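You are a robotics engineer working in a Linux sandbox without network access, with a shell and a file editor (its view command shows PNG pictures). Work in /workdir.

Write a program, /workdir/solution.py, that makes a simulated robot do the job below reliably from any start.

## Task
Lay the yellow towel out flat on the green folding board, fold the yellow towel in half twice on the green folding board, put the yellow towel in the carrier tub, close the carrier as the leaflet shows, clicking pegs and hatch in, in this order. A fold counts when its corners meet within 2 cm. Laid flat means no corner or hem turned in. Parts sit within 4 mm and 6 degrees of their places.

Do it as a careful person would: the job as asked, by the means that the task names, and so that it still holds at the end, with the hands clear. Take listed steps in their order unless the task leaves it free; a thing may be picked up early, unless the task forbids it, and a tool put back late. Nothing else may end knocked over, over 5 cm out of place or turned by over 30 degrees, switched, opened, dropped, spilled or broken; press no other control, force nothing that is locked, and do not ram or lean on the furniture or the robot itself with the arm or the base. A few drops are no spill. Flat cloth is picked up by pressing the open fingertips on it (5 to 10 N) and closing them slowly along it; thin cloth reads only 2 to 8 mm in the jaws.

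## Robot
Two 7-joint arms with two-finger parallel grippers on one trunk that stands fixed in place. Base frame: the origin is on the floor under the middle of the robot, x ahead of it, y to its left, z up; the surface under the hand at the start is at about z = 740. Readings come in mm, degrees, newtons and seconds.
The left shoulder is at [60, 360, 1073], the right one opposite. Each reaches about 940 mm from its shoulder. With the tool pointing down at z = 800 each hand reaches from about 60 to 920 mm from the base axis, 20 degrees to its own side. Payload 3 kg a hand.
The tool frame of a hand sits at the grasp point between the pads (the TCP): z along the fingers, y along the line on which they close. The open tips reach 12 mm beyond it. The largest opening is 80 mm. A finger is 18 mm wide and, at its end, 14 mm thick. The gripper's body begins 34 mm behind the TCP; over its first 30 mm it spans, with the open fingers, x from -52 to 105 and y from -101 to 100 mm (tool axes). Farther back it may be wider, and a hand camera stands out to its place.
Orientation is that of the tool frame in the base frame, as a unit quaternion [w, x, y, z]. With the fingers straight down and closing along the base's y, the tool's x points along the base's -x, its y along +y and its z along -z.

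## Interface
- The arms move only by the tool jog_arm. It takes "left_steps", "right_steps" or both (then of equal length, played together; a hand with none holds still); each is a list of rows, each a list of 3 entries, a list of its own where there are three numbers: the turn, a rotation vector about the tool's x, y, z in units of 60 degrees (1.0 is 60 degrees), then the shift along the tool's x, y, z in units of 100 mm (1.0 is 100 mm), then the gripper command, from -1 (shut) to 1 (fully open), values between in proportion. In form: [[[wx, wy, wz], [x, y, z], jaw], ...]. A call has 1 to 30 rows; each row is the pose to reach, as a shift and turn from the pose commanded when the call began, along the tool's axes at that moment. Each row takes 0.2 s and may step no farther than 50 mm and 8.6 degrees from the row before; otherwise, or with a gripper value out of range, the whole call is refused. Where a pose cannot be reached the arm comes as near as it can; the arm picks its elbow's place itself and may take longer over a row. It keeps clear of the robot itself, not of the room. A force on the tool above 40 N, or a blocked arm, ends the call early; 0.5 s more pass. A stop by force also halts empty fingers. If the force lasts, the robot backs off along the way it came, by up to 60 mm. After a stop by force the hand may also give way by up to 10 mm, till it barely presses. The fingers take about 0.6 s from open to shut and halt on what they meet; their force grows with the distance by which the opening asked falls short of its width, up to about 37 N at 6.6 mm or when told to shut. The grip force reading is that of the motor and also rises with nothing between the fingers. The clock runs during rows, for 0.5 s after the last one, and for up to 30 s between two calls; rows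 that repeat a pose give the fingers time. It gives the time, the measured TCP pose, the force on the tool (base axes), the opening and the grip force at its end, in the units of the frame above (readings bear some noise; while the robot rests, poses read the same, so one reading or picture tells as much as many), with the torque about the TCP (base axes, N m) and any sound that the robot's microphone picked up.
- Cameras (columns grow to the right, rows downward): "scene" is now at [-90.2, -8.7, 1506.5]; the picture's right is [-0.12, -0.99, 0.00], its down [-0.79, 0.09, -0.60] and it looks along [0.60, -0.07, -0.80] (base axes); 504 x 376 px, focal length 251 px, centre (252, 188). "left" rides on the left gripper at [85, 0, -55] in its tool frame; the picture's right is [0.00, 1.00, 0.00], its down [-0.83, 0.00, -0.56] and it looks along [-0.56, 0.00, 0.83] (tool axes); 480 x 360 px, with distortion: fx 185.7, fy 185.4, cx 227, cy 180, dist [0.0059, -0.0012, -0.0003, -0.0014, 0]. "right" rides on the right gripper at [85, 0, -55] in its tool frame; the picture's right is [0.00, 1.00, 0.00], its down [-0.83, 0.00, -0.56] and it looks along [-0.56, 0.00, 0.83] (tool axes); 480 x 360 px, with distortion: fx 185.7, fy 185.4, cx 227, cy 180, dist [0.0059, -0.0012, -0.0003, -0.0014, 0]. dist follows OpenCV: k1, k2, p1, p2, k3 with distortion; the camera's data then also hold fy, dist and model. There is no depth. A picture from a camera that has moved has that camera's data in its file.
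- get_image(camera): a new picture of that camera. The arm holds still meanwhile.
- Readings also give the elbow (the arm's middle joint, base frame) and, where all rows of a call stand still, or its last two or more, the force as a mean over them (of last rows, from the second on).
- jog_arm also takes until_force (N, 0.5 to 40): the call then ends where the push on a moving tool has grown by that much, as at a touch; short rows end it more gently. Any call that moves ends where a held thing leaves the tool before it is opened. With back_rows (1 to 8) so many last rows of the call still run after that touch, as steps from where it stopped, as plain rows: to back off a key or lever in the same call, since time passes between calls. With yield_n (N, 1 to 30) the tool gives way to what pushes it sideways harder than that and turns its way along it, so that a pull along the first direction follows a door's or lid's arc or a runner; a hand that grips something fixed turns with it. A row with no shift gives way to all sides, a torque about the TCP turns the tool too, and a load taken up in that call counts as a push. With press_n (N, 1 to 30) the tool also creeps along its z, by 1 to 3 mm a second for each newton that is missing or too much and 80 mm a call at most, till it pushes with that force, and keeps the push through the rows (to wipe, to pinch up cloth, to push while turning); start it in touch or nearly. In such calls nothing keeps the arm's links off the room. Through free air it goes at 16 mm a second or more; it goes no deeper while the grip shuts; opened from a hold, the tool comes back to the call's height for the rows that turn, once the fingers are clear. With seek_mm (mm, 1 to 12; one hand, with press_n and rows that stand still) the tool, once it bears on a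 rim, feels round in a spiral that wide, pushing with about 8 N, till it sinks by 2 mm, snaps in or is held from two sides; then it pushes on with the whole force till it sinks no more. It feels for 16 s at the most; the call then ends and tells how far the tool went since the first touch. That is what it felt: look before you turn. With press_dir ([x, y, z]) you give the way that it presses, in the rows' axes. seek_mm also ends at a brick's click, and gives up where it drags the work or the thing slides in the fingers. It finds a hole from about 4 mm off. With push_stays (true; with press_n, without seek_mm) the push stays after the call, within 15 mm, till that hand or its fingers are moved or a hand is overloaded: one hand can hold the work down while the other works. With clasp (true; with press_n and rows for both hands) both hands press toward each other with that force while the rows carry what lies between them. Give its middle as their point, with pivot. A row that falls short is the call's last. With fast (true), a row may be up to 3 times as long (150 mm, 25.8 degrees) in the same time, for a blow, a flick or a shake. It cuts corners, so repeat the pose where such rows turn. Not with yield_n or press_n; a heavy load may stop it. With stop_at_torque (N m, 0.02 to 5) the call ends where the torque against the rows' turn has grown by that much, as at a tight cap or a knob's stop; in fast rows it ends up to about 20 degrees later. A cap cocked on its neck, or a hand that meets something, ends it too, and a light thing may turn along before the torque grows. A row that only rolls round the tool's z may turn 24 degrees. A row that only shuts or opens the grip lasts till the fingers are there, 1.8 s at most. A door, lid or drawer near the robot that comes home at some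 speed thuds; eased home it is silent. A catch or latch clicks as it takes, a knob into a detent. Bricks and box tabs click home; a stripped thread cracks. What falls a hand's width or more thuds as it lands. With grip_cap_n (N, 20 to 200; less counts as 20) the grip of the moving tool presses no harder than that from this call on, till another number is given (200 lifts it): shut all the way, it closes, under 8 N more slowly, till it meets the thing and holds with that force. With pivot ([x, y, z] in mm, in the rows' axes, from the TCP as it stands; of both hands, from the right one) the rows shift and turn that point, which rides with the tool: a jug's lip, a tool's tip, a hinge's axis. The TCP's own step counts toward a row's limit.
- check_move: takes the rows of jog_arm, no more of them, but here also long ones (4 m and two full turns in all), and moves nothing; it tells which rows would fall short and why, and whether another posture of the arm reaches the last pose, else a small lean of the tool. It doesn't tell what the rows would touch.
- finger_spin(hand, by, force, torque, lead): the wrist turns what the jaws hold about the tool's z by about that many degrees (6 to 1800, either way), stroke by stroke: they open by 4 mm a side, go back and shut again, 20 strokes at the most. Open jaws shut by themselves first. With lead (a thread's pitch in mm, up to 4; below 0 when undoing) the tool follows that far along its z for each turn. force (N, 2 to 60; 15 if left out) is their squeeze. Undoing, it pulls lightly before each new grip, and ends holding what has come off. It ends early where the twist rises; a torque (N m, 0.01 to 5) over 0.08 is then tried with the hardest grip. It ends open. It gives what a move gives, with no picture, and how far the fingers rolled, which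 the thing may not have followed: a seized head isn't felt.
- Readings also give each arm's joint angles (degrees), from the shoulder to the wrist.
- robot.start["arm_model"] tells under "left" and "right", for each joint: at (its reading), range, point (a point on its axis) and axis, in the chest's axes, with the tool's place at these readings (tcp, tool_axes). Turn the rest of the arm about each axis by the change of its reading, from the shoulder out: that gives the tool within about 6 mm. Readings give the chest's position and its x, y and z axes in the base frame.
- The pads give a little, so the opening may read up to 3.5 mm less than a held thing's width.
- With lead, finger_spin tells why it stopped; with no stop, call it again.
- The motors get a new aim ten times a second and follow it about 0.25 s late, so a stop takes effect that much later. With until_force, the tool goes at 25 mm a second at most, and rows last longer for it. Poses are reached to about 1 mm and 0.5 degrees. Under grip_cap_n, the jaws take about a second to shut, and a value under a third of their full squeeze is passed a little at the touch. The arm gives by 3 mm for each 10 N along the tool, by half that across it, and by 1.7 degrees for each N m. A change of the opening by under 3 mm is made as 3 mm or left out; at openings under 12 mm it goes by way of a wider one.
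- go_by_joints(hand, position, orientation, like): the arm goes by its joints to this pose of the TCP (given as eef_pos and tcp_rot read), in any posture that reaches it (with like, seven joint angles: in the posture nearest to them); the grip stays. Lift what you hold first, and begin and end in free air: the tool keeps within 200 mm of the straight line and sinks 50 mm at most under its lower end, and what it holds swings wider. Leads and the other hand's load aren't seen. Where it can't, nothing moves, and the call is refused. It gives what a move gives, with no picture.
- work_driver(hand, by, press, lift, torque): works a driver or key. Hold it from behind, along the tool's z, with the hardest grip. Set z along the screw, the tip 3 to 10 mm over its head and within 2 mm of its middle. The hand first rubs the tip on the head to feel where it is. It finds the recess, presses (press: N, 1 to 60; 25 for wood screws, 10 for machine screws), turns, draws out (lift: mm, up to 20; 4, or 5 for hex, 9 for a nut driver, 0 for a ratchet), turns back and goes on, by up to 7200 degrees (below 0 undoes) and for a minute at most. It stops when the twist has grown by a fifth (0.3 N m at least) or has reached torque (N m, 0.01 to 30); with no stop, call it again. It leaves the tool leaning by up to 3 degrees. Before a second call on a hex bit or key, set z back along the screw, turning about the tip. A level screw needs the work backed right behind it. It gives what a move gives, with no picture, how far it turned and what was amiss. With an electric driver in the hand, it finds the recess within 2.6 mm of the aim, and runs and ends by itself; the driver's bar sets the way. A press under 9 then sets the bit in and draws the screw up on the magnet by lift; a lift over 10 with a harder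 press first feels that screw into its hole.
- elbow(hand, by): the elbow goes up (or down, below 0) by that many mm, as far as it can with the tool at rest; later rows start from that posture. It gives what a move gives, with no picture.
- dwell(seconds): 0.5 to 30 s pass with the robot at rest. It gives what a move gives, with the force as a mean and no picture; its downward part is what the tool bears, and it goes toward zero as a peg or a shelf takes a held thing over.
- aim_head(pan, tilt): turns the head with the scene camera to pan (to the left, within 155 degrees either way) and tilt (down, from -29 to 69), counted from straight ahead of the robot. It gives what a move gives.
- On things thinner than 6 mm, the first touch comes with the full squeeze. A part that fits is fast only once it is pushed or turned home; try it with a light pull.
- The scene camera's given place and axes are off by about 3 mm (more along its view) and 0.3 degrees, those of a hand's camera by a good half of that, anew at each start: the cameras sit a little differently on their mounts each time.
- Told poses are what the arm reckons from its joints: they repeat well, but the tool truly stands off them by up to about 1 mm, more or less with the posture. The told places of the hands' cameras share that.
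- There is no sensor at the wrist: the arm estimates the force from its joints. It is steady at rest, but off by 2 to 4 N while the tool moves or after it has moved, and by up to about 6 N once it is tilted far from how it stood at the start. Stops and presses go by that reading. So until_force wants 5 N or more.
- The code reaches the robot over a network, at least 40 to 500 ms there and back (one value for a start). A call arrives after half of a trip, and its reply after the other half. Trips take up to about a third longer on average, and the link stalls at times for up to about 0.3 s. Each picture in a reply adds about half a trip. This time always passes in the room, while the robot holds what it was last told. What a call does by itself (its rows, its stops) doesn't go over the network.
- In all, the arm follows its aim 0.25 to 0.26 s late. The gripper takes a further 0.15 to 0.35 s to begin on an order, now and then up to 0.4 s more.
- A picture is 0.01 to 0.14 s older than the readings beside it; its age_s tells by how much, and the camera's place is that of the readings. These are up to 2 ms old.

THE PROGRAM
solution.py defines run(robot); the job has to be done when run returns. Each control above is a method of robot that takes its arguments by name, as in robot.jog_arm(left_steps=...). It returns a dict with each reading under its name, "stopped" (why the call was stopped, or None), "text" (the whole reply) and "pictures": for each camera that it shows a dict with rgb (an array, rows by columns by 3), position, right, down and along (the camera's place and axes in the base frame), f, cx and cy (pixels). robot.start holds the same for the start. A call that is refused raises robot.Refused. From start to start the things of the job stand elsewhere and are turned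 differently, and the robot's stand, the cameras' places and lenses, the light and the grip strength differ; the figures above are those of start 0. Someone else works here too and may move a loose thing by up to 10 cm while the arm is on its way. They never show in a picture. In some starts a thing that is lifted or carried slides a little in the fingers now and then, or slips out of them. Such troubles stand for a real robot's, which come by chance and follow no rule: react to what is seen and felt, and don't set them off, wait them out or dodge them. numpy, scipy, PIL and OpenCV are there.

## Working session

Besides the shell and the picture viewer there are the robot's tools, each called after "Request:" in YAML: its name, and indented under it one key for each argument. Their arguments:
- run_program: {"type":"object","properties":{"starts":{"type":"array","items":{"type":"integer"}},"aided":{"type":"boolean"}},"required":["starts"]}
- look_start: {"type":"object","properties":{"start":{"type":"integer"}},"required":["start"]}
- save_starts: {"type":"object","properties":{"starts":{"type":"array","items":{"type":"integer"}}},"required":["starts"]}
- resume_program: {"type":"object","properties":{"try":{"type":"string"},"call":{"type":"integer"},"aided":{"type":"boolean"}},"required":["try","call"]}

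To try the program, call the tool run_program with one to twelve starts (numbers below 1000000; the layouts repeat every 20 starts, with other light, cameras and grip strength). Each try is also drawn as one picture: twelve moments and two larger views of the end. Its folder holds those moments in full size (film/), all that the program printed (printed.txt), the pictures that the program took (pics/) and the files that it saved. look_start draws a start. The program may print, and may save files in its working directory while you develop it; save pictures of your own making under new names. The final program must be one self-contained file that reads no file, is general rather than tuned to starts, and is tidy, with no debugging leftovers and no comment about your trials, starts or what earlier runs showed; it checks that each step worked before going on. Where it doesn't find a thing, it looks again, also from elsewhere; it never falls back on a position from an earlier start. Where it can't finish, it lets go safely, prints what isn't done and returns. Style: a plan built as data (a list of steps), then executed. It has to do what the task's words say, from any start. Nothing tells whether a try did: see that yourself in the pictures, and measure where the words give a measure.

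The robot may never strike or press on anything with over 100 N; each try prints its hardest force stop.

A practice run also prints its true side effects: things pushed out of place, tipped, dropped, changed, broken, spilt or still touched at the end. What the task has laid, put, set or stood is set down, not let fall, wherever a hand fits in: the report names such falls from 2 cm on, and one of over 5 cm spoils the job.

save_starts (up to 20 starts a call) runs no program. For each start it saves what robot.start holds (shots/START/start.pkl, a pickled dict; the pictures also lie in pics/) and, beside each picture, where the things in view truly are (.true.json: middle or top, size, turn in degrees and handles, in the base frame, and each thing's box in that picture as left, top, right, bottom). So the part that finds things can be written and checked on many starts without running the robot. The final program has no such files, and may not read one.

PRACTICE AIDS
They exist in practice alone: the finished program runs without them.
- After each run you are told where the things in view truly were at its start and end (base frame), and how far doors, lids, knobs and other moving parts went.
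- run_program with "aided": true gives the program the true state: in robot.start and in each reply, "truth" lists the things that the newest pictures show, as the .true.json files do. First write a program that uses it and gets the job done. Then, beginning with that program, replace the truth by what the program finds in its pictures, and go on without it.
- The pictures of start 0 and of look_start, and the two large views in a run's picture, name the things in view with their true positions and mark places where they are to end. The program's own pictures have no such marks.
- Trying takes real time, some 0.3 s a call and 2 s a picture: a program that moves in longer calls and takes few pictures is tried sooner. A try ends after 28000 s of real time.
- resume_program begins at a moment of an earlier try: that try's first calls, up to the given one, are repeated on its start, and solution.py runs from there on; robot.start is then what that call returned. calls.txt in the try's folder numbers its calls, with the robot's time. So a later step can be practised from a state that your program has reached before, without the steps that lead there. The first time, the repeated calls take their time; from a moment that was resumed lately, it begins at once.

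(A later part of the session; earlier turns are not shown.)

```bash
cd /workdir/dev; cat p6_towel.py
```

```text
# ---------------------------------------------------------------- the towel

LONG, WIDE, LAYER = 356.0, 258.0, 3.7
STRIPE, STRIPE_PITCH = 16.0, 60.0
WHITE_HEM, YELLOW_HEM = -5.0, 7.0
OVERHANGS, UPPER_LEFT = (10.0, 4.0), 13.0
VARIANT = None

End = collections.namedtuple('End', 'corner ahead inside')


def tip(points, direction):
    """The corner of a patch that juts out farthest in a direction."""
    depths = points @ direction
    return points[depths > depths.max() - 4].mean(0) + 2.5 * direction


class Outline:
    """The towel from above. Sides: near, right, far, left; corner i begins side i, counter-clockwise."""

    def __init__(self, picture, name, base, z):
        """name and base are the name and the frame of the dark thing on which the towel lies."""
        steps = np.arange(-320.0, 320.0)
        local = lattice(steps, steps, [z - base[2, 3]]).reshape(len(steps), len(steps), 3)
        grid = carry(base, local)
        ground = picture.colour('green' if name == 'board' else 'blue')
        ground, yellow, red, warmth = (picture.sample(layer, grid) for layer in
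                                       (ground, picture.colour('yellow'), picture.rgb[..., 0], picture.chroma @ [1, -1]))
        ground = (ground > 0.6) & (np.abs(local[..., :2]) < np.add(SHAPES[name][0][1][:2], 20)).all(-1)
        ground, core = (cv2.morphologyEx(mask.astype(np.uint8), cv2.MORPH_OPEN, np.ones((4, 4)))
                        for mask in (ground, yellow > 0.62))
        if min(core.sum(), ground.sum()) < 4000:
            raise Trouble(f'the towel is not to be seen on the {name}')
        ground = cv2.erode(cv2.fillConvexPoly(ground, cv2.convexHull(cv2.findNonZero(ground)), 1), np.ones((5, 5)))
        red = np.nan_to_num(red)
        red *= cv2.blur(core.astype(np.float32), (91, 91)) / (cv2.blur(red * core, (91, 91)) + 1e-3)
        beside = (cv2.dilate(core, np.ones((53, 1))) > 0) & (warmth > 0.09) & (np.abs(yellow - 0.36) > 0.09)
        cloth = (core > 0) | (red > 0.68) & (beside | (ground > 0))
        cloth = cv2.morphologyEx(cloth.astype(np.uint8), cv2.MORPH_OPEN, np.ones((3, 7)))
        _, labels = cv2.connectedComponents(cv2.morphologyEx(cloth, cv2.MORPH_CLOSE, np.ones((9, 7))))
        mask = (labels == np.bincount(labels[core > 0]).argmax()).astype(np.uint8)
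        rim = tuple(max(cv2.findContours(mask, cv2.RETR_EXTERNAL, cv2.CHAIN_APPROX_NONE)[0], key=len)[:, 0, ::-1].T)
        self.eye = picture.position
        self.points, self.yellow, self.rim = grid[mask > 0], core[mask > 0] > 0, grid[rim]
        self.hidden = (cv2.dilate(np.isnan(yellow).astype(np.uint8), np.ones((7, 7)))[rim] > 0).mean()
        shade = cv2.morphologyEx(cv2.blur(red, (5, 5)), cv2.MORPH_BLACKHAT, np.ones((1, 31)))
        shade = np.clip(shade - 0.08, 1e-6, None) * cv2.erode(mask, np.ones((15, 15)))
        self.ridge = np.tensordot(shade, grid, 2) / max(shade.sum(), 1e-9)
        yaw = heading(base[:, 0])
        yaw += wrap(cv2.minAreaRect(self.rim[:, :2].astype(np.float32))[2] - yaw, 90)
        self.normals = np.array([toward(yaw + 180 + 90 * side) for side in range(4)])
        self.ahead, self.left = self.normals[2:]
        self.diagonals = unit(self.normals + np.roll(self.normals, 1, 0))
        self.corners = np.array([tip(self.points, diagonal) for diagonal in self.diagonals])
        self.blunt = (self.points @ self.diagonals.T > (self.corners * self.diagonals).sum(1) - 20).sum(0) / 400
        self.centre = at_height((self.rim @ self.normals.T).max(0) @ self.normals / 2, z)

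    def lengths(self):
        return np.linalg.norm(np.roll(self.corners, -1, 0) - self.corners, axis=1)

    def along(self, side, share):
        return self.corners[side] * (1 - share) + self.corners[(side + 1) % 4] * share

    def raised(self, points, z):
        """Where points truly are if they lie at that height."""
        return self.eye + (points - self.eye) * (z - self.eye[2]) / (self.centre[2] - self.eye[2])

    def flap(self):
        """For a corner that is turned in: where it lies and where it belongs. None if there is none."""
        corner = self.blunt.argmax()
        neighbour, way = self.corners[3 - corner], self.normals[0 if corner < 2 else 2]
        offsets = self.rim - neighbour
        side = offsets[(np.abs(offsets @ way - 55) < 35) & (np.abs(offsets @ self.left) < 25)]
        slope = np.polyfit(side @ way, side @ self.left, 1)[0] if len(side) > 30 else 0
        proper = neighbour + WIDE * unit(way + slope * self.left)
        distances = np.linalg.norm(self.raised(self.rim, BOARD_TOP + 11) - proper, axis=1)
        if self.blunt[corner] < 1.7 or distances.min() < 22:
            return None
        inward = unit(self.rim[distances < distances.min() + 6].mean(0) - proper)
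        return proper + (2 * distances.min() - 14) * inward, proper

    def misplacement(self, side):
        """How the two corners of a side would have to move to make a true rectangle with the opposite side."""
        ends, across = self.corners[[side, side - 3]], self.corners[[side - 1, side - 2]]
        return across + (WIDE, LONG)[side % 2] * np.cross(unit(across[1] - across[0]), Z) - ends

    def end(self, end, hem, z):
        """The top layer at the left (0) or right (1) near corner, by its stripes; hem is where its first one begins.

        Gives its corner, and how far that lies ahead of and inside the layer under it.
        """
        out = self.normals[3 - 2 * end]
        depths, inside = self.points @ self.ahead, (self.corners[end] - self.points) @ out

        def matches(edge, chosen, depth):
            behind = depths[chosen] - edge
            return ((behind - hem) % STRIPE_PITCH < STRIPE) != self.yellow[chosen], (behind > 1) & (behind < depth)

        strip, near = (inside > 20) & (inside < 38), inside < 38
        edge = max(depths[strip].min() + np.arange(-6, 40, 0.5),
                   key=lambda edge: np.logical_and(*matches(edge, strip, 90)).sum())
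        agree, band = matches(edge, near, 33)
        columns = np.histogram(inside[near][agree & band], np.arange(-12, 39, 2))[0]
        top = 38 - 2 * np.clip(columns / 32 - 1, 0, 0.7).sum() / 0.7
        outer = 38 - band.sum() / 32
        corner = self.corners[end] + (edge - self.corners[end] @ self.ahead) * self.ahead - top * out
        corner, shown = self.raised(corner, z), edge - np.percentile(depths[near & self.yellow], 0.5) + 4
        hidden = 0.0 if depths[strip].max() - edge < WIDE / 2 + 10 else -26.0
        return End(corner, shown if shown > 0 else hidden, (self.corners[end] - corner) @ out - outer)


def arc(start, end, height, count):
    return [start + (end - start) * (1 - np.cos(angle)) / 2 + height * np.sin(angle) * Z
            for angle in np.linspace(0, np.pi, count + 1)[1:]]


def lay(start, way, drop, count):
    """Points along which hanging cloth is drawn out as it is lowered."""
    return [start + way * (share + np.sin(share * np.pi / 2)) / 2 - drop * share * Z
            for share in np.linspace(0, 1, count + 1)[1:]]


class Towel:
    """Smoothing, folding and stowing the towel."""

    def __init__(self, hands, eyes):
        self.hands, self.eyes, self.things = hands, eyes, hands.things
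        self.place = self.shape = self.ends = self.aim = None

    def look(self, layers, base='board', hands=HANDS, whole=True):
        """The outline from straight above, with nothing of it behind the fingers."""
        z = (BOARD_TOP if base == 'board' else TABLE + 4) + LAYER * layers
        for attempt in range(3):
            place, self.place = self.things[base][:3, 3] if self.place is None else self.place, None
            height = {1: 290, 2: 220, 4: 200}[layers] + 40 * attempt
            views = []
            for lean in (16, 23, 30):
                rotation = tool(0, lean - CAMERA_LEAN)
                eye = at_height(place, z + height) - 1.3 * height * np.tan(np.radians(lean - 14)) * X
                views.append(frame(eye - rotation @ CAMERA_AT, rotation))
            hand, number, angles = self.hands.choose(hands, [[view] for view in views], OPEN, np.arange(3) / 3)
            self.hands.travel(hand, views[number], angles, OPEN, alone=whole)
            picture = self.eyes.take(hand)
            self.eyes.find(picture, base)
            shape = self.shape = Outline(picture, base, self.things[base], z)
            self.place = shape.centre
            log('SHAPE', shape.corners[:, :2].round().astype(int), 'len', shape.lengths().round().astype(int), 'blunt', shape.blunt, 'hid', shape.hidden * 100, 'area', len(shape.points) / 1000)
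            self.eyes.robot.towel()
            if shape.hidden < 0.02 or not whole:
                return shape
        raise Trouble('the towel cannot be seen whole')

    def postures(self, hands, points, closing, opening, **options):
        """Choose the hand and how it faces for work along some points, with the jaws closing that way (or any)."""
        yaws = range(-135, 181, 45) if closing is None else heading(closing) + np.array([-90, 90])
        choices = lattice(yaws, (0, -12, 12))
        turns = [tool(yaw, lean) for yaw, lean in choices]
        courses = [[frame(point, rotation) for point in [points[0] + 45 * Z, *points]] for rotation in turns]
        hand, number, angles = self.hands.choose(hands, courses, opening, np.abs(choices[:, 1]) / 8)
        self.hands.travel(hand, courses[number][0], angles, opening, **options)
        return hand, turns[number]

    def press(self, poses, force):
        """Put the open fingertips on the cloth."""
        if self.hands.through({hand: [shifted(pose, 4 * Z)] for hand, pose in poses.items()}, step=14):
            raise Trouble('something is in the way above the towel')
        self.hands.follow({hand: [(self.hands.pose(hand), self.hands.grip[hand])] * 6 for hand in poses}, press_n=force)

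    def gather(self, paths, force):
        """Shut the jaws along the cloth; a stop on the way only means that the cloth gave."""
        for _ in range(5):
            if not self.hands.follow(paths, press_n=force):
                return
            widest = max(self.hands.opening(hand) for hand in paths)
            for hand, path in paths.items():
                path = [row for row in path if row[1] < widest - 1] or path[-3:]
                paths[hand] = [(shifted(pose, (self.hands.pose(hand) - path[0][0])[2, 3] * Z), opening)
                               for pose, opening in path]

    def pinch(self, poses, force):
        self.press(poses, force)
        openings = [*np.arange(self.hands.grip[next(iter(poses))] - 3.5, 0, -3.5), 0, 0, 0, 0]
        self.gather({hand: [(self.hands.pose(hand), opening) for opening in openings] for hand in poses}, force)

    def check_hold(self, hands, least):
        if any(self.hands.opening(hand) < least for hand in hands):
            raise Trouble('the towel is not in the jaws')

    def sweep(self, ways):
        """Carry cloth through points, one row for each."""
        stopped = self.hands.follow({hand: [(frame(point, rotation), 0) for point in points]
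                                     for hand, (points, rotation) in ways.items()})
        if stopped:
            raise Trouble(f'with the towel, the hand was {stopped}')

    def let_go(self, hands, openings, away=0.0):
        self.hands.jaws(hands, *openings)
        self.hands.through({hand: [shifted(self.hands.pose(hand), away + rise * Z) for rise in (30, 70)]
                            for hand in hands}, step=15)

    def drag(self, ways, opening, layers):
        """Slide the top layer under the fingertips; each way is a start, a shift and how the jaws lie."""
        poses, shifts = {}, {}
        for hands, (start, shift, closing) in ways.items():
            start = at_height(start, BOARD_TOP + layers * LAYER + TIP)
            hand, rotation = self.postures(hands, [start, start + shift], closing, opening, alone=len(ways) == 1)
            poses[hand], shifts[hand] = frame(start, rotation), shift
        self.press(poses, 6)
        self.hands.through({hand: [shifted(self.hands.pose(hand), shifts[hand])] for hand in poses}, step=5, press_n=6)
        self.hands.through({hand: [shifted(self.hands.pose(hand), 45 * Z)] for hand in poses}, step=15)

    def pull(self, shape, side, shift):
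        """Drag a side by its middle; the first part of the way only takes up slack."""
        out = shape.normals[side]
        log('PULL', side, shift)
        self.drag({HANDS: (shape.along(side, 0.5) - 14 * out, shift + 5 * out, np.cross(Z, out))}, OPEN, 1)

    def turn_out(self, point, proper):
        """Pinch a corner that is turned in and lay it in its place."""
        out = unit(proper - point)
        start = at_height(point + 12.5 * out, BOARD_TOP + 2 * LAYER + TIP)
        way = proper - point - 33 * out
        log('FLAP', point, proper)
        hand, rotation = self.postures(HANDS, [start, start + way + 10 * Z], out, 34)
        self.pinch({hand: frame(start, rotation)}, 6)
        start = self.hands.pose(hand)[:3, 3]
        if self.hands.opening(hand) > 1.2:
            rises = ((0, 25), (0.5, 55), (1, 10))
            self.hands.through({hand: [frame(start + share * way + rise * Z, rotation) for share, rise in rises]}, step=15)
        self.let_go([hand], [40] * 4, 10 * out)

    def iron(self, shape, corner):
        """Stroke a corner outward just above the cloth, and press out the kink that the pinch has left."""
        out = shape.diagonals[corner]
        start, end = (at_height(shape.corners[corner] - inset * out, BOARD_TOP + LAYER + TIP + 2) for inset in (50, 15))
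        hand, rotation = self.postures(HANDS, [start, end], np.cross(Z, out), 0)
        self.hands.through({hand: [frame(start, rotation)]}, step=10, until_force=6)
        self.hands.through({hand: [frame(end, rotation)]}, step=6)
        self.hands.jaws([hand], *[0] * 8, press_n=6)
        self.hands.through({hand: [shifted(self.hands.pose(hand), 45 * Z)]}, step=15, opening=12)

    def smooth(self, shape, short):
        """Draw out the rucks across a side that falls short of its length, toward the end that they are nearer."""
        side = short.argmax()
        end = max((side - 1) % 4, (side + 1) % 4, key=lambda end: (shape.ridge - shape.centre) @ shape.normals[end])
        if short[side - 2] > 18:
            return self.pull(shape, end, min(shape.misplacement(end), key=np.linalg.norm))
        end = max((side - 1) % 4, (side + 1) % 4, key=lambda end: self.lag(shape, side, end))
        corner = end if end == (side + 1) % 4 else side
        log('CORNER', corner, end, short[side])
        self.drag({HANDS: (shape.corners[corner] - 36 * shape.diagonals[corner],
                           short[side] * shape.normals[end], None)}, 8, 1)

    def lag(self, shape, side, end):
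        """How far the corner between a side and an end lags behind the rest of that end."""
        corner = end if end == (side + 1) % 4 else side
        return np.percentile(shape.rim @ shape.normals[end], 96) - shape.corners[corner] @ shape.normals[end]

    def lay_flat(self):
        pinched = set()
        for _ in range(12):
            shape = self.look(1)
            flap, short = shape.flap(), np.array([LONG, WIDE, LONG, WIDE]) - shape.lengths()
            local = carry(np.linalg.inv(self.things['board']), shape.corners)[:, :2]
            room = np.array(SHAPES['board'][0][1][:2])
            inward = np.clip(-room - local.min(0), 0, None) - np.clip(local.max(0) - room, 0, None)
            if flap:
                self.turn_out(*flap)
                pinched.add(shape.blunt.argmax())
            elif pinched:
                self.iron(shape, pinched.pop())
            elif short.max() > 9:
                self.smooth(shape, short)
            elif np.abs(inward).max() > 10:
                shift = self.things['board'][:3, :2] @ inward
                self.pull(shape, (shape.normals @ shift).argmax(), shift)
            else:
                return
        raise Trouble('the towel does not come to lie flat')

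    def end_poses(self, edge, inward, rotation, layers, wide, most):
        """The closing of a grasp over an edge: the inner finger pins the stack, the outer one shoves from the board."""
        thick, side = layers * LAYER + 0.2, np.sign(rotation[:, 1] @ inward)
        inner = at_height(edge + (wide - 9) * inward, BOARD_TOP + thick)
        rows = []
        for opening in [*np.arange(wide, 0, -3.5), 0, 0, 0]:
            gap = max(opening, 16 + 2 * layers)
            rolled = turn(np.cross(inward, Z), min(most, np.degrees(np.arcsin(thick / (gap + 14))))) @ rotation
            rows.append((frame(inner - rolled @ [0, side * gap / 2, TIP], rolled), opening))
        return rows

    def take_edge(self, hands, edge, inward, layers, wide, most, sequels):
        """Grasp all layers at an edge; sequels gives, for a way of facing, the courses that the hand may take next."""
        choices = []
        for lean, side in lattice((0, -8, 8), (-90, 90)):
            rotation = tool(heading(inward) + side, lean)
            rows = self.end_poses(edge, inward, rotation, layers, wide, most)
            grasp = [shifted(rows[at][0], lift * Z) for at, lift in ((0, 50), (0, 4), (-1, 4))]
            choices += [([*grasp, *sequel], abs(lean) / 5, rows, rotation) for sequel in sequels(rotation)]
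        courses, prices, _, _ = zip(*choices)
        hand, number, angles = self.hands.choose(hands, courses, 40, np.array(prices))
        course, _, rows, rotation = choices[number]
        self.hands.travel(hand, course[0], angles, wide)
        self.press({hand: rows[0][0]}, 7)
        sunk = (self.hands.pose(hand) - rows[0][0])[2, 3] * Z
        self.gather({hand: [(shifted(pose, sunk), opening) for pose, opening in rows[1:]]}, 7)
        self.check_hold([hand], 1.5 * layers)
        return hand, rotation, course[3:]

    def fold_once(self):
        """Lift the towel by its long middle line with both hands, and lay the two hanging halves down together."""
        shape = self.shape
        board, ahead, left = self.things['board'], shape.ahead, shape.left
        points = {LEFT: shape.along(3, 0.5) - 28 * left, RIGHT: shape.along(1, 0.5) + 28 * left}
        points = {hand: at_height(point, BOARD_TOP + LAYER + TIP) for hand, point in points.items()}
        move = at_height(carry(board, [np.clip(550 - board[0, 3], 40, 100), 24, 0]) - shape.centre, 0)
        turns = {hand: self.postures([hand], [point, point + move + 6 * Z], ahead, 44, alone=False)[1]
                 for hand, point in points.items()}
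        self.pinch({hand: frame(point, turns[hand]) for hand, point in points.items()}, 7)
        self.check_hold(HANDS, 3)
        ways = {}
        for hand, point in points.items():
            start = self.hands.pose(hand)[:3, 3]
            top = at_height(point + move - 138 * ahead + 1.5 * SIDE[hand] * left, BOARD_TOP + TIP + 142)
            touched = top + 35 * ahead - 29 * Z
            ways[hand] = ([*np.linspace(start, start + 142 * Z, 8)[1:], *np.linspace(start + 142 * Z, top, 7)[1:],
                           *np.linspace(top, touched, 5)[1:], *lay(touched, 110 * ahead, 103, 14)], turns[hand])
        self.sweep(ways)
        self.let_go(HANDS, (12, 24, 36, 36, 36))
        self.place = shape.centre + move - WIDE / 4 * ahead

    def even_up(self):
        """Slide the corners of the upper layer onto those of the lower one.

        The upper layer will be the inner one of the next fold and come out too long; half of that is shared out now.
        """
        for attempt in range(6):
            shape = self.look(2)
            ends = self.ends = [shape.end(end, WHITE_HEM, BOARD_TOP + z) for end, z in enumerate((18, 9.5))]
            log('LAYERS', *[x for end in ends for x in (end.corner[:2], end.ahead, end.inside)])
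            if shape.lengths()[[1, 3]].max() > 0.75 * WIDE:
                raise Trouble('the towel has not been folded')
            aheads = [-end.ahead * (abs(end.ahead) > 9) if end.ahead or attempt else overhang
                      for end, overhang in zip(ends, OVERHANGS)]
            across = 0 if abs(ends[1].ahead) > 9 else UPPER_LEFT - ends[1].inside
            if abs(across) < 4 and not any(aheads):
                return
            self.drag({(hand,): (end.corner + 30 * shape.ahead - 26 * SIDE[hand] * shape.left,
                                 1.08 * (across * shape.left + ahead * shape.ahead), shape.ahead)
                       for hand, end, ahead in zip(HANDS, ends, aheads)}, 16, 2)
        raise Trouble('the corners of the first fold do not meet')

    def right_edge(self):
        """Where the once-folded towel is taken for the second fold."""
        corner = self.ends[1].corner - self.ends[1].inside * self.shape.left
        return corner + 56 * unit(at_height(self.shape.corners[2] - corner, 0))

    def in_the_way(self):
        """The things that the hand would meet when it takes the right end."""
        rows = self.end_poses(self.right_edge(), self.shape.left, tool(heading(self.shape.ahead)), 2, 60, 13)
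        balls = posed(hand_balls(40), [pose for pose, _ in rows])
        return [name for name, pose in self.things.items() if name != 'board'
                and clearance(balls, [box(pose, *corners) for corners in SHAPES[kind_of(name)]]).min() < 8]

    def fold_twice(self):
        """Take both layers at the right end, and lay that end on the left one."""
        hands, (left, right), edge = self.hands, self.ends, self.right_edge()
        inward = unit(at_height(left.corner - right.corner, 0))
        ahead = np.cross(inward, Z)
        self.aim = left.corner - left.ahead / 2 * ahead - UPPER_LEFT * inward
        goal = at_height(self.aim + 48 * ahead - 50 * inward, BOARD_TOP + 36)
        log('AIM', left.corner[:2], left.ahead, self.aim[:2])
        hand, rotation, _ = self.take_edge([RIGHT], edge, inward, 2, 60, 13, lambda rotation: [[frame(goal, rotation)]])
        start = hands.pose(hand)[:3, 3] + 18 * Z
        hands.move(hand, frame(start, rotation), step=5)
        self.check_hold([hand], 5)
        self.sweep({hand: (arc(start, goal, 108, 24), rotation)})
        self.let_go([hand], (20, 35, 45, 45, 45))
        self.place = self.aim + WIDE / 4 * ahead - LONG / 4 * inward

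    def match_corners(self):
        """See that the top corner lies on the others, and slide it there if it does not."""
        for attempt in range(5):
            shape = self.look(4)
            excess = np.abs(shape.lengths() - np.tile([LONG, WIDE], 2) / 2).max()
            if excess > 45:
                raise Trouble('the towel has not been folded twice')
            top = shape.end(0, YELLOW_HEM, BOARD_TOP + 22)
            miss = at_height(self.aim - top.corner, 0)
            log('TOP', *top, 'miss', miss)
            moved_whole = np.linalg.norm(miss) > 35 and excess < 20
            if moved_whole or np.linalg.norm(miss) < 6 + attempt:
                return
            self.drag({HANDS: (top.corner + 40 * shape.ahead - 36 * shape.left, miss + 2 * unit(miss), shape.ahead)}, 16, 4)
        raise Trouble('the corners of the second fold do not meet')

    def stow(self):
        """Take all layers at their open end, and draw the hanging towel out on the floor of the tub.

        The hand tilts as the towel comes to hang, so that the layers do not slide on each other.
        """
        hands, tub = self.hands, self.eyes.look('tub')
        shape = self.look(4)
        side, share, wide, tilt = VARIANT
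        inward, along, edge = -shape.normals[side], shape.normals[side - 1], shape.along(side, share)
        edge = edge + ((shape.rim - edge)[np.abs((shape.rim - edge) @ along) < 12] @ inward).min() * inward
        edge = shape.raised(edge, BOARD_TOP + 12)
        held = at_height(edge + (wide - 18) * inward, TABLE + 37)
        hang = ((shape.corners - held) @ inward).max() + 8
        lean = turn(np.cross(Z, inward), tilt)
        lifted = held + 0.5 * hang * inward + (hang + 90) * Z

        def sequels(rotation):
            for spin in (-90, 90):
                quarter = turn(Z, heading(tub[:, 0]) + spin - heading(shape.ahead))
                end = at_height(tub[:3, 3] + quarter @ (held - shape.centre + 8 * inward), held[2])
                top = at_height(end + (hang - 45) * quarter @ inward, TABLE + TIP + 22 + hang)
                yield [frame(lifted, lean @ rotation), frame(top + 60 * Z, quarter @ lean @ rotation), frame(end + 50 * Z, quarter @ rotation)]

        hand, rotation, course = self.take_edge(HANDS, edge, inward, 4, wide, 20, sequels)
        lifted, top, end = (shifted(pose, -lift * Z) for pose, lift in zip(course, (0, 60, 50)))
        log('STOW', hang, top[:3, 3], end[:3, 3], hand, hands.opening(hand)); self.snap(hand, 'shut')
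        start = hands.pose(hand)
        level_start = frame(start[:3, 3], rotation)
        way = (lifted - start)[:3, 3]
        hands.move(hand, *(frame(start[:3, 3] + way * [along, along, up], blend(level_start, lifted, tilted)[:3, :3])
                           for along, up, tilted in ((0.05, 0.13, 0), (0.43, 0.4, 0.5), (0.8, 0.65, 1), (1, 1, 1))), step=12, within=15)
        self.check_hold([hand], 5); self.snap(hand, 'high')
        hands.move(hand, shifted(top, 60 * Z), step=20, hold=3, within=15)
        change = self.eyes.shift_of('tub')
        self.eyes.robot.towel(); log('SHIFT', change[:2, 3])
        top, end = change @ top, change @ end
        hands.move(hand, shifted(top, 60 * Z), top, step=12, within=15)
        first, last = top[:3, 3], end[:3, 3]
        touched = first + 0.25 * at_height(last - first, 0) - 0.2 * hang * Z
        points = [*np.linspace(first, touched, 6)[1:], *lay(touched, at_height(last - touched, 0), (touched - last)[2], 14)]
        hands.move(hand, *(frame(point, blend(end, top, np.clip((point[2] - 800) / (first[2] - 820), 0, 1))[:3, :3]) for point in points))
        self.snap(hand, 'laid')
        self.let_go([hand], (25, 35, 45, 55, 60, 60))
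        self.place = self.things['tub'][:3, 3]

    def snap(self, hand, tag):
        self.eyes.robot.get_image(camera=hand); log('SNAP', tag); self.eyes.robot.towel()

    def check_stowed(self):
        shape = self.look(4, 'tub')
        _, (*half, rim) = SHAPES['tub'][0]
        local = carry(np.linalg.inv(self.things['tub']), shape.raised(shape.points[shape.yellow], TABLE + rim))
        log('INTUB', np.abs(local[:, :2]).max(0))
        if (np.abs(local[:, :2]) > np.subtract(half, 8)).any(1).sum() > 60:
            raise Trouble('the towel does not lie in the tub')

    def release(self):
        """Lower what cloth a hand still holds, and open it."""
        hands = self.hands
        shut = [hand for hand in hands.free() if hands.grip[hand] < 10]
        holding = [hand for hand in shut if hands.opening(hand) > 1.2]
        if holding:
            hands.through({hand: [shifted(hands.pose(hand), min(BOARD_TOP + 36 - hands.pose(hand)[2, 3], 0) * Z)]
                           for hand in holding}, step=6, until_force=8)
        if shut:
            self.let_go(shut, (15, 30, 40, 40))
```

```bash
cd /workdir/runs; for s in 56; do echo "=== $s"; awk '/== set the cover/{p=1} p' 037_start$s/log.txt | grep -v picture | cut -c1-190 | head -150; done
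```

```text
=== 56
== set the cover on the tub 187
#188 t404 jog l [554.5,232.1,914.1] F [0,1,-2] op 80.0 g 0 J [18,15,-5,121,6,62,10]  
#189 t406 go_ l [534.6,669.4,991.7] F [1,0,1] op 80.0 g 0 J [-28,13,-6,112,4,64,4]  
#190 t408 go_ l [159.9,959.8,1080.2] F [2,1,0] op 80.0 g 0 J [-74,10,-7,104,1,66,-1]  
#191 t412 go_ r [562.3,-522.4,949.7] F [-1,0,0] op 79.9 g 0 J [-11,24,-4,101,-7,87,-13]  
PLAN cover direct 0.0 best 0.0 right home take z [0,0,-10] 0.0 put z [0,0,-10] 0.0 w 14 40
#193 t416 go_ r [533.6,210.1,938.6] F [0,-2,0] op 79.9 g 0 J [29,53,22,62,15,77,70]  
PLAN cover direct 0.0 best 0.0 right home take z [0,0,-10] 0.0 put z [0,0,-10] 0.0 w 14 40
#195 t423 go_ r [522.5,-522.,907.] F [0,-1,0] op 79.9 g 0 J [-26,6,7,139,-1,35,-107]  
CORR cover [0.4,-0.2,0.] 0.0 95.6
#197 t424 jog r [523.8,-522.3,907.2] F [1,-1,-1] op 39.9 g 0 J [-26,6,7,139,-1,35,-108]  
#198 t426 jog r [524.4,-523.5,867.7] F [0,-1,0] op 39.9 g 0 J [-26,11,6,139,-2,30,-107]  {'until_force': 12}
#199 t428 jog r [522.4,-522.3,841.9] F [0,-1,0] op 39.9 g 0 J [-26,15,6,139,-4,26,-106]  {'until_force': 10}
#200 t431 jog r [522.7,-522.3,842.] F [1,0,1] op 0.0 g 32 J [-26,15,6,139,-4,26,-106]  
TROUBLE Trouble('the cover is not in the jaws as it should be') 
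#201 t433 jog r [522.7,-522.3,841.9] F [1,0,1] op 40.0 g 0 J [-26,15,6,139,-4,26,-106]  
#202 t435 jog r [523.2,-522.,907.3] F [1,0,0] op 40.0 g 0 J [-26,6,7,139,-1,35,-107]  
== set the cover on the tub 202
#203 t437 jog r [523.3,-522.,907.2] F [1,0,0] op 80.0 g 0 J [-26,6,7,139,-1,35,-107]  
#204 t440 go_ r [563.2,-522.3,949.9] F [0,0,0] op 80.0 g 0 J [-12,25,-3,101,-7,88,-12]  
#206 t441 go_ r [514.8,-583.1,949.2] F [0,-1,0] op 80.0 g 0 J [-16,20,-6,108,-10,84,-18]  
PLAN cover direct 0.0 best 0.0 right home take z [0,0,-10] 0.0 put z [0,0,-10] 0.0 w 14 40
#208 t445 go_ r [534.4,213.3,938.9] F [-1,-1,-2] op 80.0 g 0 J [30,54,22,61,16,77,70]  
PLAN cover direct 0.0 best 0.0 right home take z [0,0,-10] 0.0 put z [0,0,-10] 0.0 w 14 40
#210 t452 go_ r [475.8,-582.3,907.4] F [1,1,0] op 80.0 g 0 J [-32,3,4,143,-1,34,-117]  
CORR cover [0.5,-0.4,0.] 0.0 95.6
#212 t453 jog r [475.3,-583.3,906.6] F [2,0,0] op 40.0 g 0 J [-32,3,4,143,0,34,-119]  
#213 t455 jog r [476.2,-583.2,867.7] F [2,1,-1] op 40.0 g 0 J [-32,9,4,143,-2,28,-117]  {'until_force': 12}
#214 t457 jog r [475.5,-583.,842.2] F [0,0,0] op 40.0 g 0 J [-32,12,3,143,-2,25,-116]  {'until_force': 10}
#215 t460 jog r [475.6,-583.,842.1] F [-2,0,1] op 13.9 g 41 J [-32,12,3,143,-2,25,-116]  
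#216 t462 jog r [476.4,-582.9,887.2] F [0,-1,-4] op 13.9 g 41 J [-32,6,4,143,0,32,-118]  
#217 t464 jog r [477.4,-582.5,1022.9] F [1,-2,-4] op 13.8 g 41 J [-32,-9,3,137,1,53,-118]  
#218 t467 go_ r [499.8,232.5,1027.2] F [1,0,-4] op 13.9 g 41 J [52,38,1,70,-1,73,-36]  
#219 t468 jog r [500.2,231.1,926.9] F [1,-1,-4] op 13.9 g 41 J [52,42,2,77,-2,60,-36]  
#221 t473 jog r [500.8,232.2,895.1] F [2,-2,-3] op 13.9 g 40 J [52,45,2,77,-2,58,-36]  {'until_force': 7}
    | stopped in row 19 (right hand): the force on the tool changed by as much as was asked; the commanded pose now lies on the row's line, as far along as the tool got
LACK [0.9,0.2,0.1] [1.5,-1.6,-3.4] [14.,25.,8.]
#222 t475 jog r [500.9,232.4,895.5] F [1,-1,-2] op 39.9 g 0 J [52,45,2,77,-2,58,-36]  
#223 t477 jog r [500.3,231.9,959.5] F [0,-1,-1] op 39.9 g 0 J [52,40,2,75,-2,64,-36]  
#224 t478 jog r [500.2,231.9,959.6] F [0,-1,-1] op 79.9 g 0 J [52,41,2,75,-2,64,-36]  
#225 t482 go_ r [534.1,212.3,1002.4] F [-1,-1,-1] op 79.9 g 0 J [30,51,23,58,16,83,73]  
CHECK cover [0.5,0.9,0.] 96.8 
== click the near peg in 226
#227 t484 go_ r [696.3,21.1,912.6] F [0,-1,0] op 79.9 g 0 J [32,53,-8,60,21,78,50]  
#228 t486 jog r [695.9,21.4,844.8] F [0,0,-2] op 79.9 g 0 J [32,58,-7,61,22,72,49]  
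PLAN peg near direct inf best 3.3 right [600.4,154.,876.] take z [3,3,-9] 0.4 put z [0,0,-10] 0.0 w 35 53
#230 t490 jog r [695.6,22.,911.5] F [0,0,-2] op 79.9 g 0 J [32,53,-7,60,20,78,51]  
#231 t496 go_ r [691.6,20.,922.6] F [1,-3,-2] op 79.9 g 0 J [12,35,20,103,-12,17,-186]  
#232 t498 jog r [690.7,21.4,820.5] F [1,-2,0] op 79.9 g 0 J [16,46,14,100,-14,9,-186]  
CORR peg near [0.1,0.5,0.] 0.3 92.4
#234 t500 jog r [691.3,19.9,820.] F [0,-1,-1] op 52.9 g 0 J [16,47,15,100,-14,8,-186]  
#235 t502 jog r [691.5,21.3,781.4] F [1,-2,-1] op 52.9 g 0 J [18,52,12,98,-15,6,-184]  {'until_force': 12}
#236 t504 jog r [691.5,20.4,755.6] F [1,-2,-1] op 52.9 g 0 J [18,55,12,96,-16,4,-184]  {'until_force': 10}
#237 t506 jog r [691.7,20.6,755.2] F [0,-1,-1] op 34.1 g 41 J [18,55,12,96,-16,4,-184]  
#238 t508 jog r [691.4,20.6,800.2] F [-1,-1,-2] op 34.1 g 41 J [17,49,14,99,-13,7,-186]  
#239 t510 jog r [691.3,20.9,902.3] F [0,-1,-3] op 34.1 g 40 J [12,38,19,103,-13,16,-186]  
#240 t516 go_ r [600.7,163.2,938.6] F [0,-1,1] op 34.1 g 41 J [52,46,-11,70,9,65,40]  
#241 t517 jog r [600.8,162.3,922.7] F [0,0,0] op 34.1 g 40 J [52,47,-11,71,9,63,40]  
#242 t520 jog r [600.1,163.5,881.3] F [2,-1,0] op 34.1 g 40 J [51,50,-10,72,10,59,40]  {'until_force': 7}
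#243 t522 jog r [600.2,163.4,881.4] F [2,-1,0] op 53.1 g 0 J [51,50,-10,72,10,59,40]  
#244 t524 jog r [599.6,163.7,945.8] F [0,-1,-1] op 53.1 g 0 J [51,45,-11,70,9,65,40]  
#245 t525 jog r [599.7,163.8,945.8] F [0,-1,0] op 80.0 g 0 J [51,45,-11,70,9,65,40]  
#246 t526 go_ r [610.6,147.9,970.6] F [0,0,-1] op 80.0 g 0 J [44,49,-9,60,23,80,62]  
PLAN peg near direct 1.3 best 1.3 right home take z [0,9,-3] 1.2 put z [3,0,-9] 0.1 w 20.0 40.0
#248 t530 go_ r [534.3,213.4,1002.4] F [0,-2,-1] op 80.0 g 0 J [30,52,23,56,15,84,73]  
PLAN peg near direct 1.3 best 1.3 right home take z [0,9,-3] 1.2 put z [3,0,-9] 0.1 w 20.0 40.0
#250 t538 go_ r [594.7,107.3,921.7] F [-2,-4,-3] op 80.0 g 0 J [1,40,37,105,86,37,-138]  
CORR peg near [0.4,-0.,0.] 0.0 90.6
#252 t539 jog r [594.8,107.6,922.9] F [-2,-4,-4] op 40.0 g 0 J [1,40,37,105,86,37,-138]  
#253 t541 jog r [595.4,130.7,896.6] F [-2,-4,-3] op 40.0 g 0 J [4,45,37,101,87,35,-140]  {'until_force': 12}
#254 t543 jog r [595.5,146.9,880.9] F [-4,-4,-2] op 40.0 g 0 J [6,49,36,98,87,34,-140]  {'until_force': 10}
#255 t546 jog r [595.5,146.9,880.9] F [-4,-4,-2] op 18.7 g 37 J [6,49,36,98,87,34,-140]  
#256 t548 jog r [594.8,146.8,924.9] F [-2,-3,-4] op 18.7 g 36 J [6,43,37,100,86,34,-136]  
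#257 t549 jog r [594.8,146.9,992.6] F [-2,-3,-5] op 18.7 g 36 J [4,36,38,102,83,35,-128]  
#258 t552 go_ r [350.8,232.7,961.1] F [1,-1,-3] op 18.7 g 36 J [62,23,6,106,-29,47,-93]  
#259 t554 jog r [349.8,233.4,858.4] F [0,-1,-2] op 18.7 g 36 J [64,33,2,107,-33,37,-88]  
#261 t560 jog r [349.9,232.2,820.] F [0,-2,-1] op 18.7 g 36 J [65,37,1,106,-36,34,-85]  {'until_force': 7}
    | stopped in row 23 (right hand): the force on the tool changed by as much as was asked; the commanded pose now lies on the row's line, as far along as the tool got
LACK [-0.5,-0.7,1.1] [0.2,-1.9,-0.8] [11.,18.,25.]
#262 t562 jog r [349.7,232.2,818.5] F [-4,-7,10] op 18.7 g 37 J [65,37,1,106,-36,33,-84]  {'press_n': 10, 'press_dir': [-0.338899035220551, -0.0026584944799732746, 0.9408189923325738]}
    | heard: snap
PUSH 10 {} [-0.7,-0.7,-0.4]
#263 t564 jog r [349.8,232.1,818.4] F [0,-2,-2] op 39.7 g 0 J [65,37,1,106,-36,33,-84]  
#264 t566 jog r [350.3,232.8,877.8] F [1,-1,-1] op 39.7 g 0 J [63,31,4,107,-33,39,-88]  
== click the far peg in 264
#265 t567 jog r [350.3,232.9,877.9] F [1,-1,-1] op 79.7 g 0 J [63,31,4,107,-33,39,-88]  
#266 t568 jog r [350.4,233.1,945.4] F [1,-1,-1] op 79.7 g 0 J [62,24,6,106,-30,45,-92]  
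#267 t572 go_ r [716.6,-77.9,946.7] F [2,0,-1] op 79.7 g 0 J [25,51,-7,57,11,88,18]  
#268 t573 jog r [715.7,-77.5,845.1] F [-1,-1,1] op 79.7 g 0 J [25,57,-6,62,11,78,17]  
PLAN peg far direct inf best 3.5 left [537.9,312.,876.] take z [0,0,-10] 0.1 put z [0,0,-10] 0.0 w 35 53
#270 t578 jog r [715.9,-78.6,910.9] F [1,0,-2] op 79.7 g 0 J [25,52,-6,60,11,84,18]  
#271 t581 go_ r [652.9,-685.7,1008.1] F [0,-1,-1] op 79.7 g 0 J [-26,31,-5,83,6,75,8]  
#272 t584 go_ r [160.2,-960.4,1079.4] F [1,-1,0] op 79.7 g 0 J [-74,10,-7,104,1,66,-2]  
#273 t587 go_ l [712.7,645.9,1010.9] F [0,-1,-1] op 80.0 g 0 J [-19,32,-6,81,3,66,2]  
#274 t590 go_ l [707.5,-72.4,905.8] F [0,1,-1] op 80.0 g 0 J [37,55,-5,59,4,67,6]  
#275 t592 jog l [711.8,-73.2,821.4] F [0,0,-1] op 80.0 g 0 J [36,63,-4,56,4,61,6]  
CORR peg far [-0.9,-1.5,0.] 0.5 92.3
#277 t593 jog l [708.7,-73.8,821.] F [0,0,0] op 53.0 g 0 J [36,62,-4,58,4,60,6]  
#278 t596 jog l [708.2,-74.,781.7] F [0,1,2] op 53.0 g 0 J [36,67,-4,56,4,58,6]  {'until_force': 12}
#279 t597 jog l [708.4,-74.,756.7] F [0,1,1] op 53.0 g 0 J [36,70,-4,53,4,57,6]  {'until_force': 10}
#280 t600 jog l [708.8,-74.2,756.2] F [0,0,1] op 35.1 g 40 J [36,70,-4,53,4,57,6]  
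#281 t602 jog l [708.2,-74.2,801.1] F [1,-1,1] op 35.1 g 40 J [36,65,-4,56,4,60,6]  
#282 t603 jog l [708.4,-74.,902.6] F [0,0,1] op 35.1 g 41 J [36,56,-4,57,3,68,6]  
#283 t608 go_ l [537.7,304.2,921.7] F [1,0,0] op 35.1 g 40 J [0,2,7,141,0,37,-153]  
#284 t611 jog l [538.,304.1,881.7] F [1,0,1] op 35.1 g 41 J [0,8,7,141,-2,31,-152]  {'until_force': 7}
#285 t613 jog l [538.,304.1,881.7] F [1,0,0] op 53.1 g 0 J [0,8,7,141,-2,31,-152]  
#286 t615 jog l [537.7,303.9,947.2] F [1,0,0] op 53.1 g 0 J [-1,-1,7,140,0,41,-154]  
#287 t616 jog l [537.7,303.9,947.] F [1,0,0] op 80.0 g 0 J [-1,-1,7,140,0,41,-154]  
#288 t621 go_ l [550.3,311.8,970.1] F [0,2,0] op 80.0 g 0 J [10,7,-5,122,2,68,4]  
PLAN peg far direct 1.0 best 1.0 left home take z [0,-9,-3] 1.0 put z [-3,0,-9] 0.0 w 20.0 40.0
#290 t624 go_ l [539.6,232.7,1002.8] F [1,1,0] op 80.0 g 0 J [16,16,-5,106,8,92,9]  
PLAN peg far direct 0.9 best 0.9 left home take z [0,-9,-3] 0.9 put z [-3,0,-9] 0.0 w 20.0 40.0
#292 t630 go_ l [538.2,359.5,973.5] F [0,0,0] op 80.0 g 0 J [-26,14,4,128,60,86,-144]  
#293 t632 jog l [539.5,358.5,922.7] F [1,0,1] op 80.0 g 0 J [-26,20,5,127,61,83,-149]  
CORR peg far [0.7,0.,0.] 0.0 88.2
#295 t633 jog l [538.6,358.9,921.6] F [1,0,1] op 40.0 g 0 J [-25,20,5,127,61,83,-149]  
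#296 t635 jog l [539.2,335.8,897.7] F [2,1,1] op 40.0 g 0 J [-24,23,6,128,63,80,-151]  {'until_force': 12}
#297 t637 jog l [539.5,319.6,879.6] F [0,2,-1] op 40.0 g 0 J [-23,25,7,128,65,78,-152]  {'until_force': 10}
#298 t640 jog l [539.7,319.3,880.] F [0,2,-1] op 18.7 g 36 J [-23,25,7,128,65,77,-152]  
#299 t642 jog l [539.,319.7,924.8] F [2,1,1] op 18.7 g 37 J [-23,19,7,129,64,80,-148]  
#300 t642 jog l [539.6,320.3,958.9] F [1,1,0] op 18.7 g 36 J [-24,14,7,130,64,82,-145]  
#301 t648 go_ l [649.9,231.4,943.9] F [0,1,0] op 18.7 g 36 J [17,29,-7,94,7,77,7]  
#302 t649 jog l [649.1,231.6,859.2] F [1,0,1] op 18.7 g 36 J [16,36,-6,97,8,68,7]  
#304 t654 jog l [650.1,231.6,819.7] F [2,1,3] op 18.7 g 36 J [16,40,-6,96,9,64,6]  {'until_force': 7}
    | stopped in row 23 (left hand): the force on the tool changed by as much as was asked; the commanded pose now lies on the row's line, as far along as the tool got
LACK [0.6,-0.,0.8] [2.,0.9,2.6] [-5.,9.,10.]
#305 t656 jog l [650.5,231.2,819.5] F [1,1,10] op 18.7 g 36 J [16,40,-6,96,8,64,7]  {'press_n': 10, 'press_dir': [-0.34261092581690744, 0.00092552705567455, 0.9394769272901543]}
PUSH 10 {} [1.,-0.4,0.6]
#306 t659 jog l [650.7,231.1,818.6] F [-2,1,14] op 18.7 g 36 J [16,40,-6,96,8,64,7]  {'press_n': 14, 'press_dir': [-0.3407333938562566, -0.006946805149514282, 0.9401342969009329]}
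    | heard: snap
PUSH 14 {} [1.2,-0.5,-0.3]
#307 t661 jog l [650.7,231.,818.6] F [1,0,2] op 39.7 g 0 J [16,40,-6,96,8,64,7]  
#308 t663 jog l [649.,231.9,878.2] F [0,2,0] op 39.7 g 0 J [16,34,-6,97,8,69,7]  
== click the hatch in 308
#309 t664 jog l [648.8,231.9,911.7] F [-1,1,0] op 39.7 g 0 J [16,31,-6,96,7,73,8]  
#310 t666 go_ l [565.1,703.7,996.1] F [-2,0,0] op 39.7 g 0 J [-30,21,-6,100,5,69,3]  
#311 t669 go_ l [160.6,959.4,1079.8] F [-1,1,1] op 39.7 g 0 J [-75,10,-6,104,1,66,-1]  
#312 t672 go_ r [697.1,-348.8,909.2] F [0,-2,0] op 79.7 g 0 J [4,36,-4,89,2,73,0]  
#313 t674 jog r [695.2,-348.3,876.2] F [0,0,0] op 79.7 g 0 J [4,38,-4,90,3,69,0]  
PLAN hatch direct 0.0 best 0.0 right home take z [0,0,-10] 0.0 put z [0,0,-10] 0.0 w 20.0 40.0
#315 t677 jog r [695.5,-348.6,910.5] F [0,-1,-1] op 79.7 g 0 J [4,35,-4,89,2,73,0]  
#316 t680 go_ r [533.1,211.2,1001.8] F [1,-2,-1] op 79.7 g 0 J [29,51,23,58,15,83,73]  
PLAN hatch direct 0.0 best 0.0 right home take z [0,0,-10] 0.0 put z [0,0,-10] 0.0 w 20.0 40.0
#318 t687 go_ r [684.8,-349.2,904.4] F [2,-1,0] op 79.7 g 0 J [-1,25,2,110,-1,45,-52]  
#319 t688 jog r [684.7,-348.6,852.8] F [1,0,0] op 79.7 g 0 J [-1,30,2,110,-2,39,-52]  
CORR hatch [-0.2,-1.2,0.] 36.0 91.7
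TROUBLE Trouble('the hatch has moved') 
#321 t690 jog r [684.4,-348.7,882.2] F [0,-1,-1] op 79.7 g 0 J [-1,27,2,111,-2,42,-52]  
== click the hatch in 321
#322 t691 jog r [684.6,-348.7,916.1] F [0,-2,-1] op 79.7 g 0 J [-1,24,3,110,-1,46,-52]  
```

```bash
cd /workdir; cat dev/t32.py dev/t33.py dev/sv.py dev/lg.sh; python3 dev/t32.py 037 2>&1 | cut -c1-250 | head -40
```

```text
import glob,pickle,numpy as np,sys
for d in sorted(glob.glob('/workdir/runs/'+(sys.argv[1] if len(sys.argv)>1 else '')+'*')):
    seen={}; out=[]
    for f in sorted(glob.glob(d+'/shot*.pkl')):
        t=pickle.load(open(f,'rb')).get('truth') or []
        now={}
        for x in t:
            if 'centre' in x and x['name']!='yellow towel': now.setdefault(x['name'],[]).append(np.array(x['centre']))
        for n,cs in now.items():
            for c in cs:
                if n in seen and min(np.linalg.norm(c-o) for o in seen[n])>12 and (n!='cover peg' or len(seen[n])>1):
                    o=min(seen[n],key=lambda o:np.linalg.norm(c-o))
                    if abs(c[2]-o[2])<3 and np.linalg.norm(c-o)<130: out.append(f"{n.split()[-1]}@{f[-7:-4]}:{(c-o).astype(int).tolist()}")
                if n not in seen or min(np.linalg.norm(c-o) for o in seen[n])>12: seen.setdefault(n,[]).append(c)
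    if seen: print(d[14:],*out,end=' | ')
import sys, glob; sys.path.insert(0,'/workdir/dev')
import numpy as np, ds
run, names = sys.argv[1], sys.argv[2].split(',')
lo, hi = (int(sys.argv[3]), int(sys.argv[4])) if len(sys.argv) > 3 else (0, 9999)
for f in sorted(glob.glob(f'/workdir/runs/{run}/shot*.pkl')):
    n = int(f[-7:-4])
    if not lo <= n <= hi: continue
    s = ds.shot(f); out = []
    for t in s['truth'] or []:
        if any(k in t['name'] for k in names) and ('centre' in t or 'top' in t):
            out.append(f"{t['name'].split()[-1]} {np.round(t.get('centre', t.get('top')), 1).tolist()} {t.get('yaw', t.get('turn'))}")
    h = s['cam'] if s['cam'] != 'scene' else 'left'
    print(n, s['cam'][0], s['reading'][h + '_eef_pos'], s['reading'][h + '_opening'], '|', '; '.join(out))
#!/usr/bin/env python3
"""sv.py cols scale run:shot ... -> v/a.png; hand pictures flipped"""
import sys, glob; sys.path.insert(0,'/workdir/dev')
import cv2, numpy as np, ds, vt
ims=[]
for a in sys.argv[3:]:
    r,ns=a.split(':')
    d=glob.glob(f'/workdir/runs/{r}')[0]; fs=sorted(glob.glob(d+'/shot*.pkl'))
    for n in ns.split(','):
        f=fs[int(n[1:])] if n[0]=='i' else f'{d}/shot{int(n):03d}.pkl'
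        s=ds.shot(f); im=s['pic']['rgb']
        if s['cam']!='scene': im=im[::-1,::-1]
        im=cv2.resize(np.ascontiguousarray(im),None,fx=float(sys.argv[2]),fy=float(sys.argv[2]),interpolation=cv2.INTER_CUBIC)
        cv2.putText(im,f[-7:-4],(4,16),0,0.55,(255,0,0),2); ims.append(im)
vt.save('a',ims,int(sys.argv[1]))
#!/bin/bash
# lg.sh RUN [pattern]: the non-motion lines of the logs
for d in /workdir/runs/$1*; do echo "== $(basename $d)"; grep -v -e '^#' $d/log.txt | grep -v -e "${2:-^THING}" | cut -c1-${3:-220}; done
037_start40 | 037_start42 cover@148:[-30, -44, 0] | 037_start45 | 037_start47 | 037_start48 cover@120:[-2, -47, 0] cover@280:[63, 18, 0] block@280:[14, -3, 0] tub@280:[62, 17, 0] | 037_start49 | 037_start52 peg@233:[-13, 50, 0] peg@238:[-13, 23, 0] p
```

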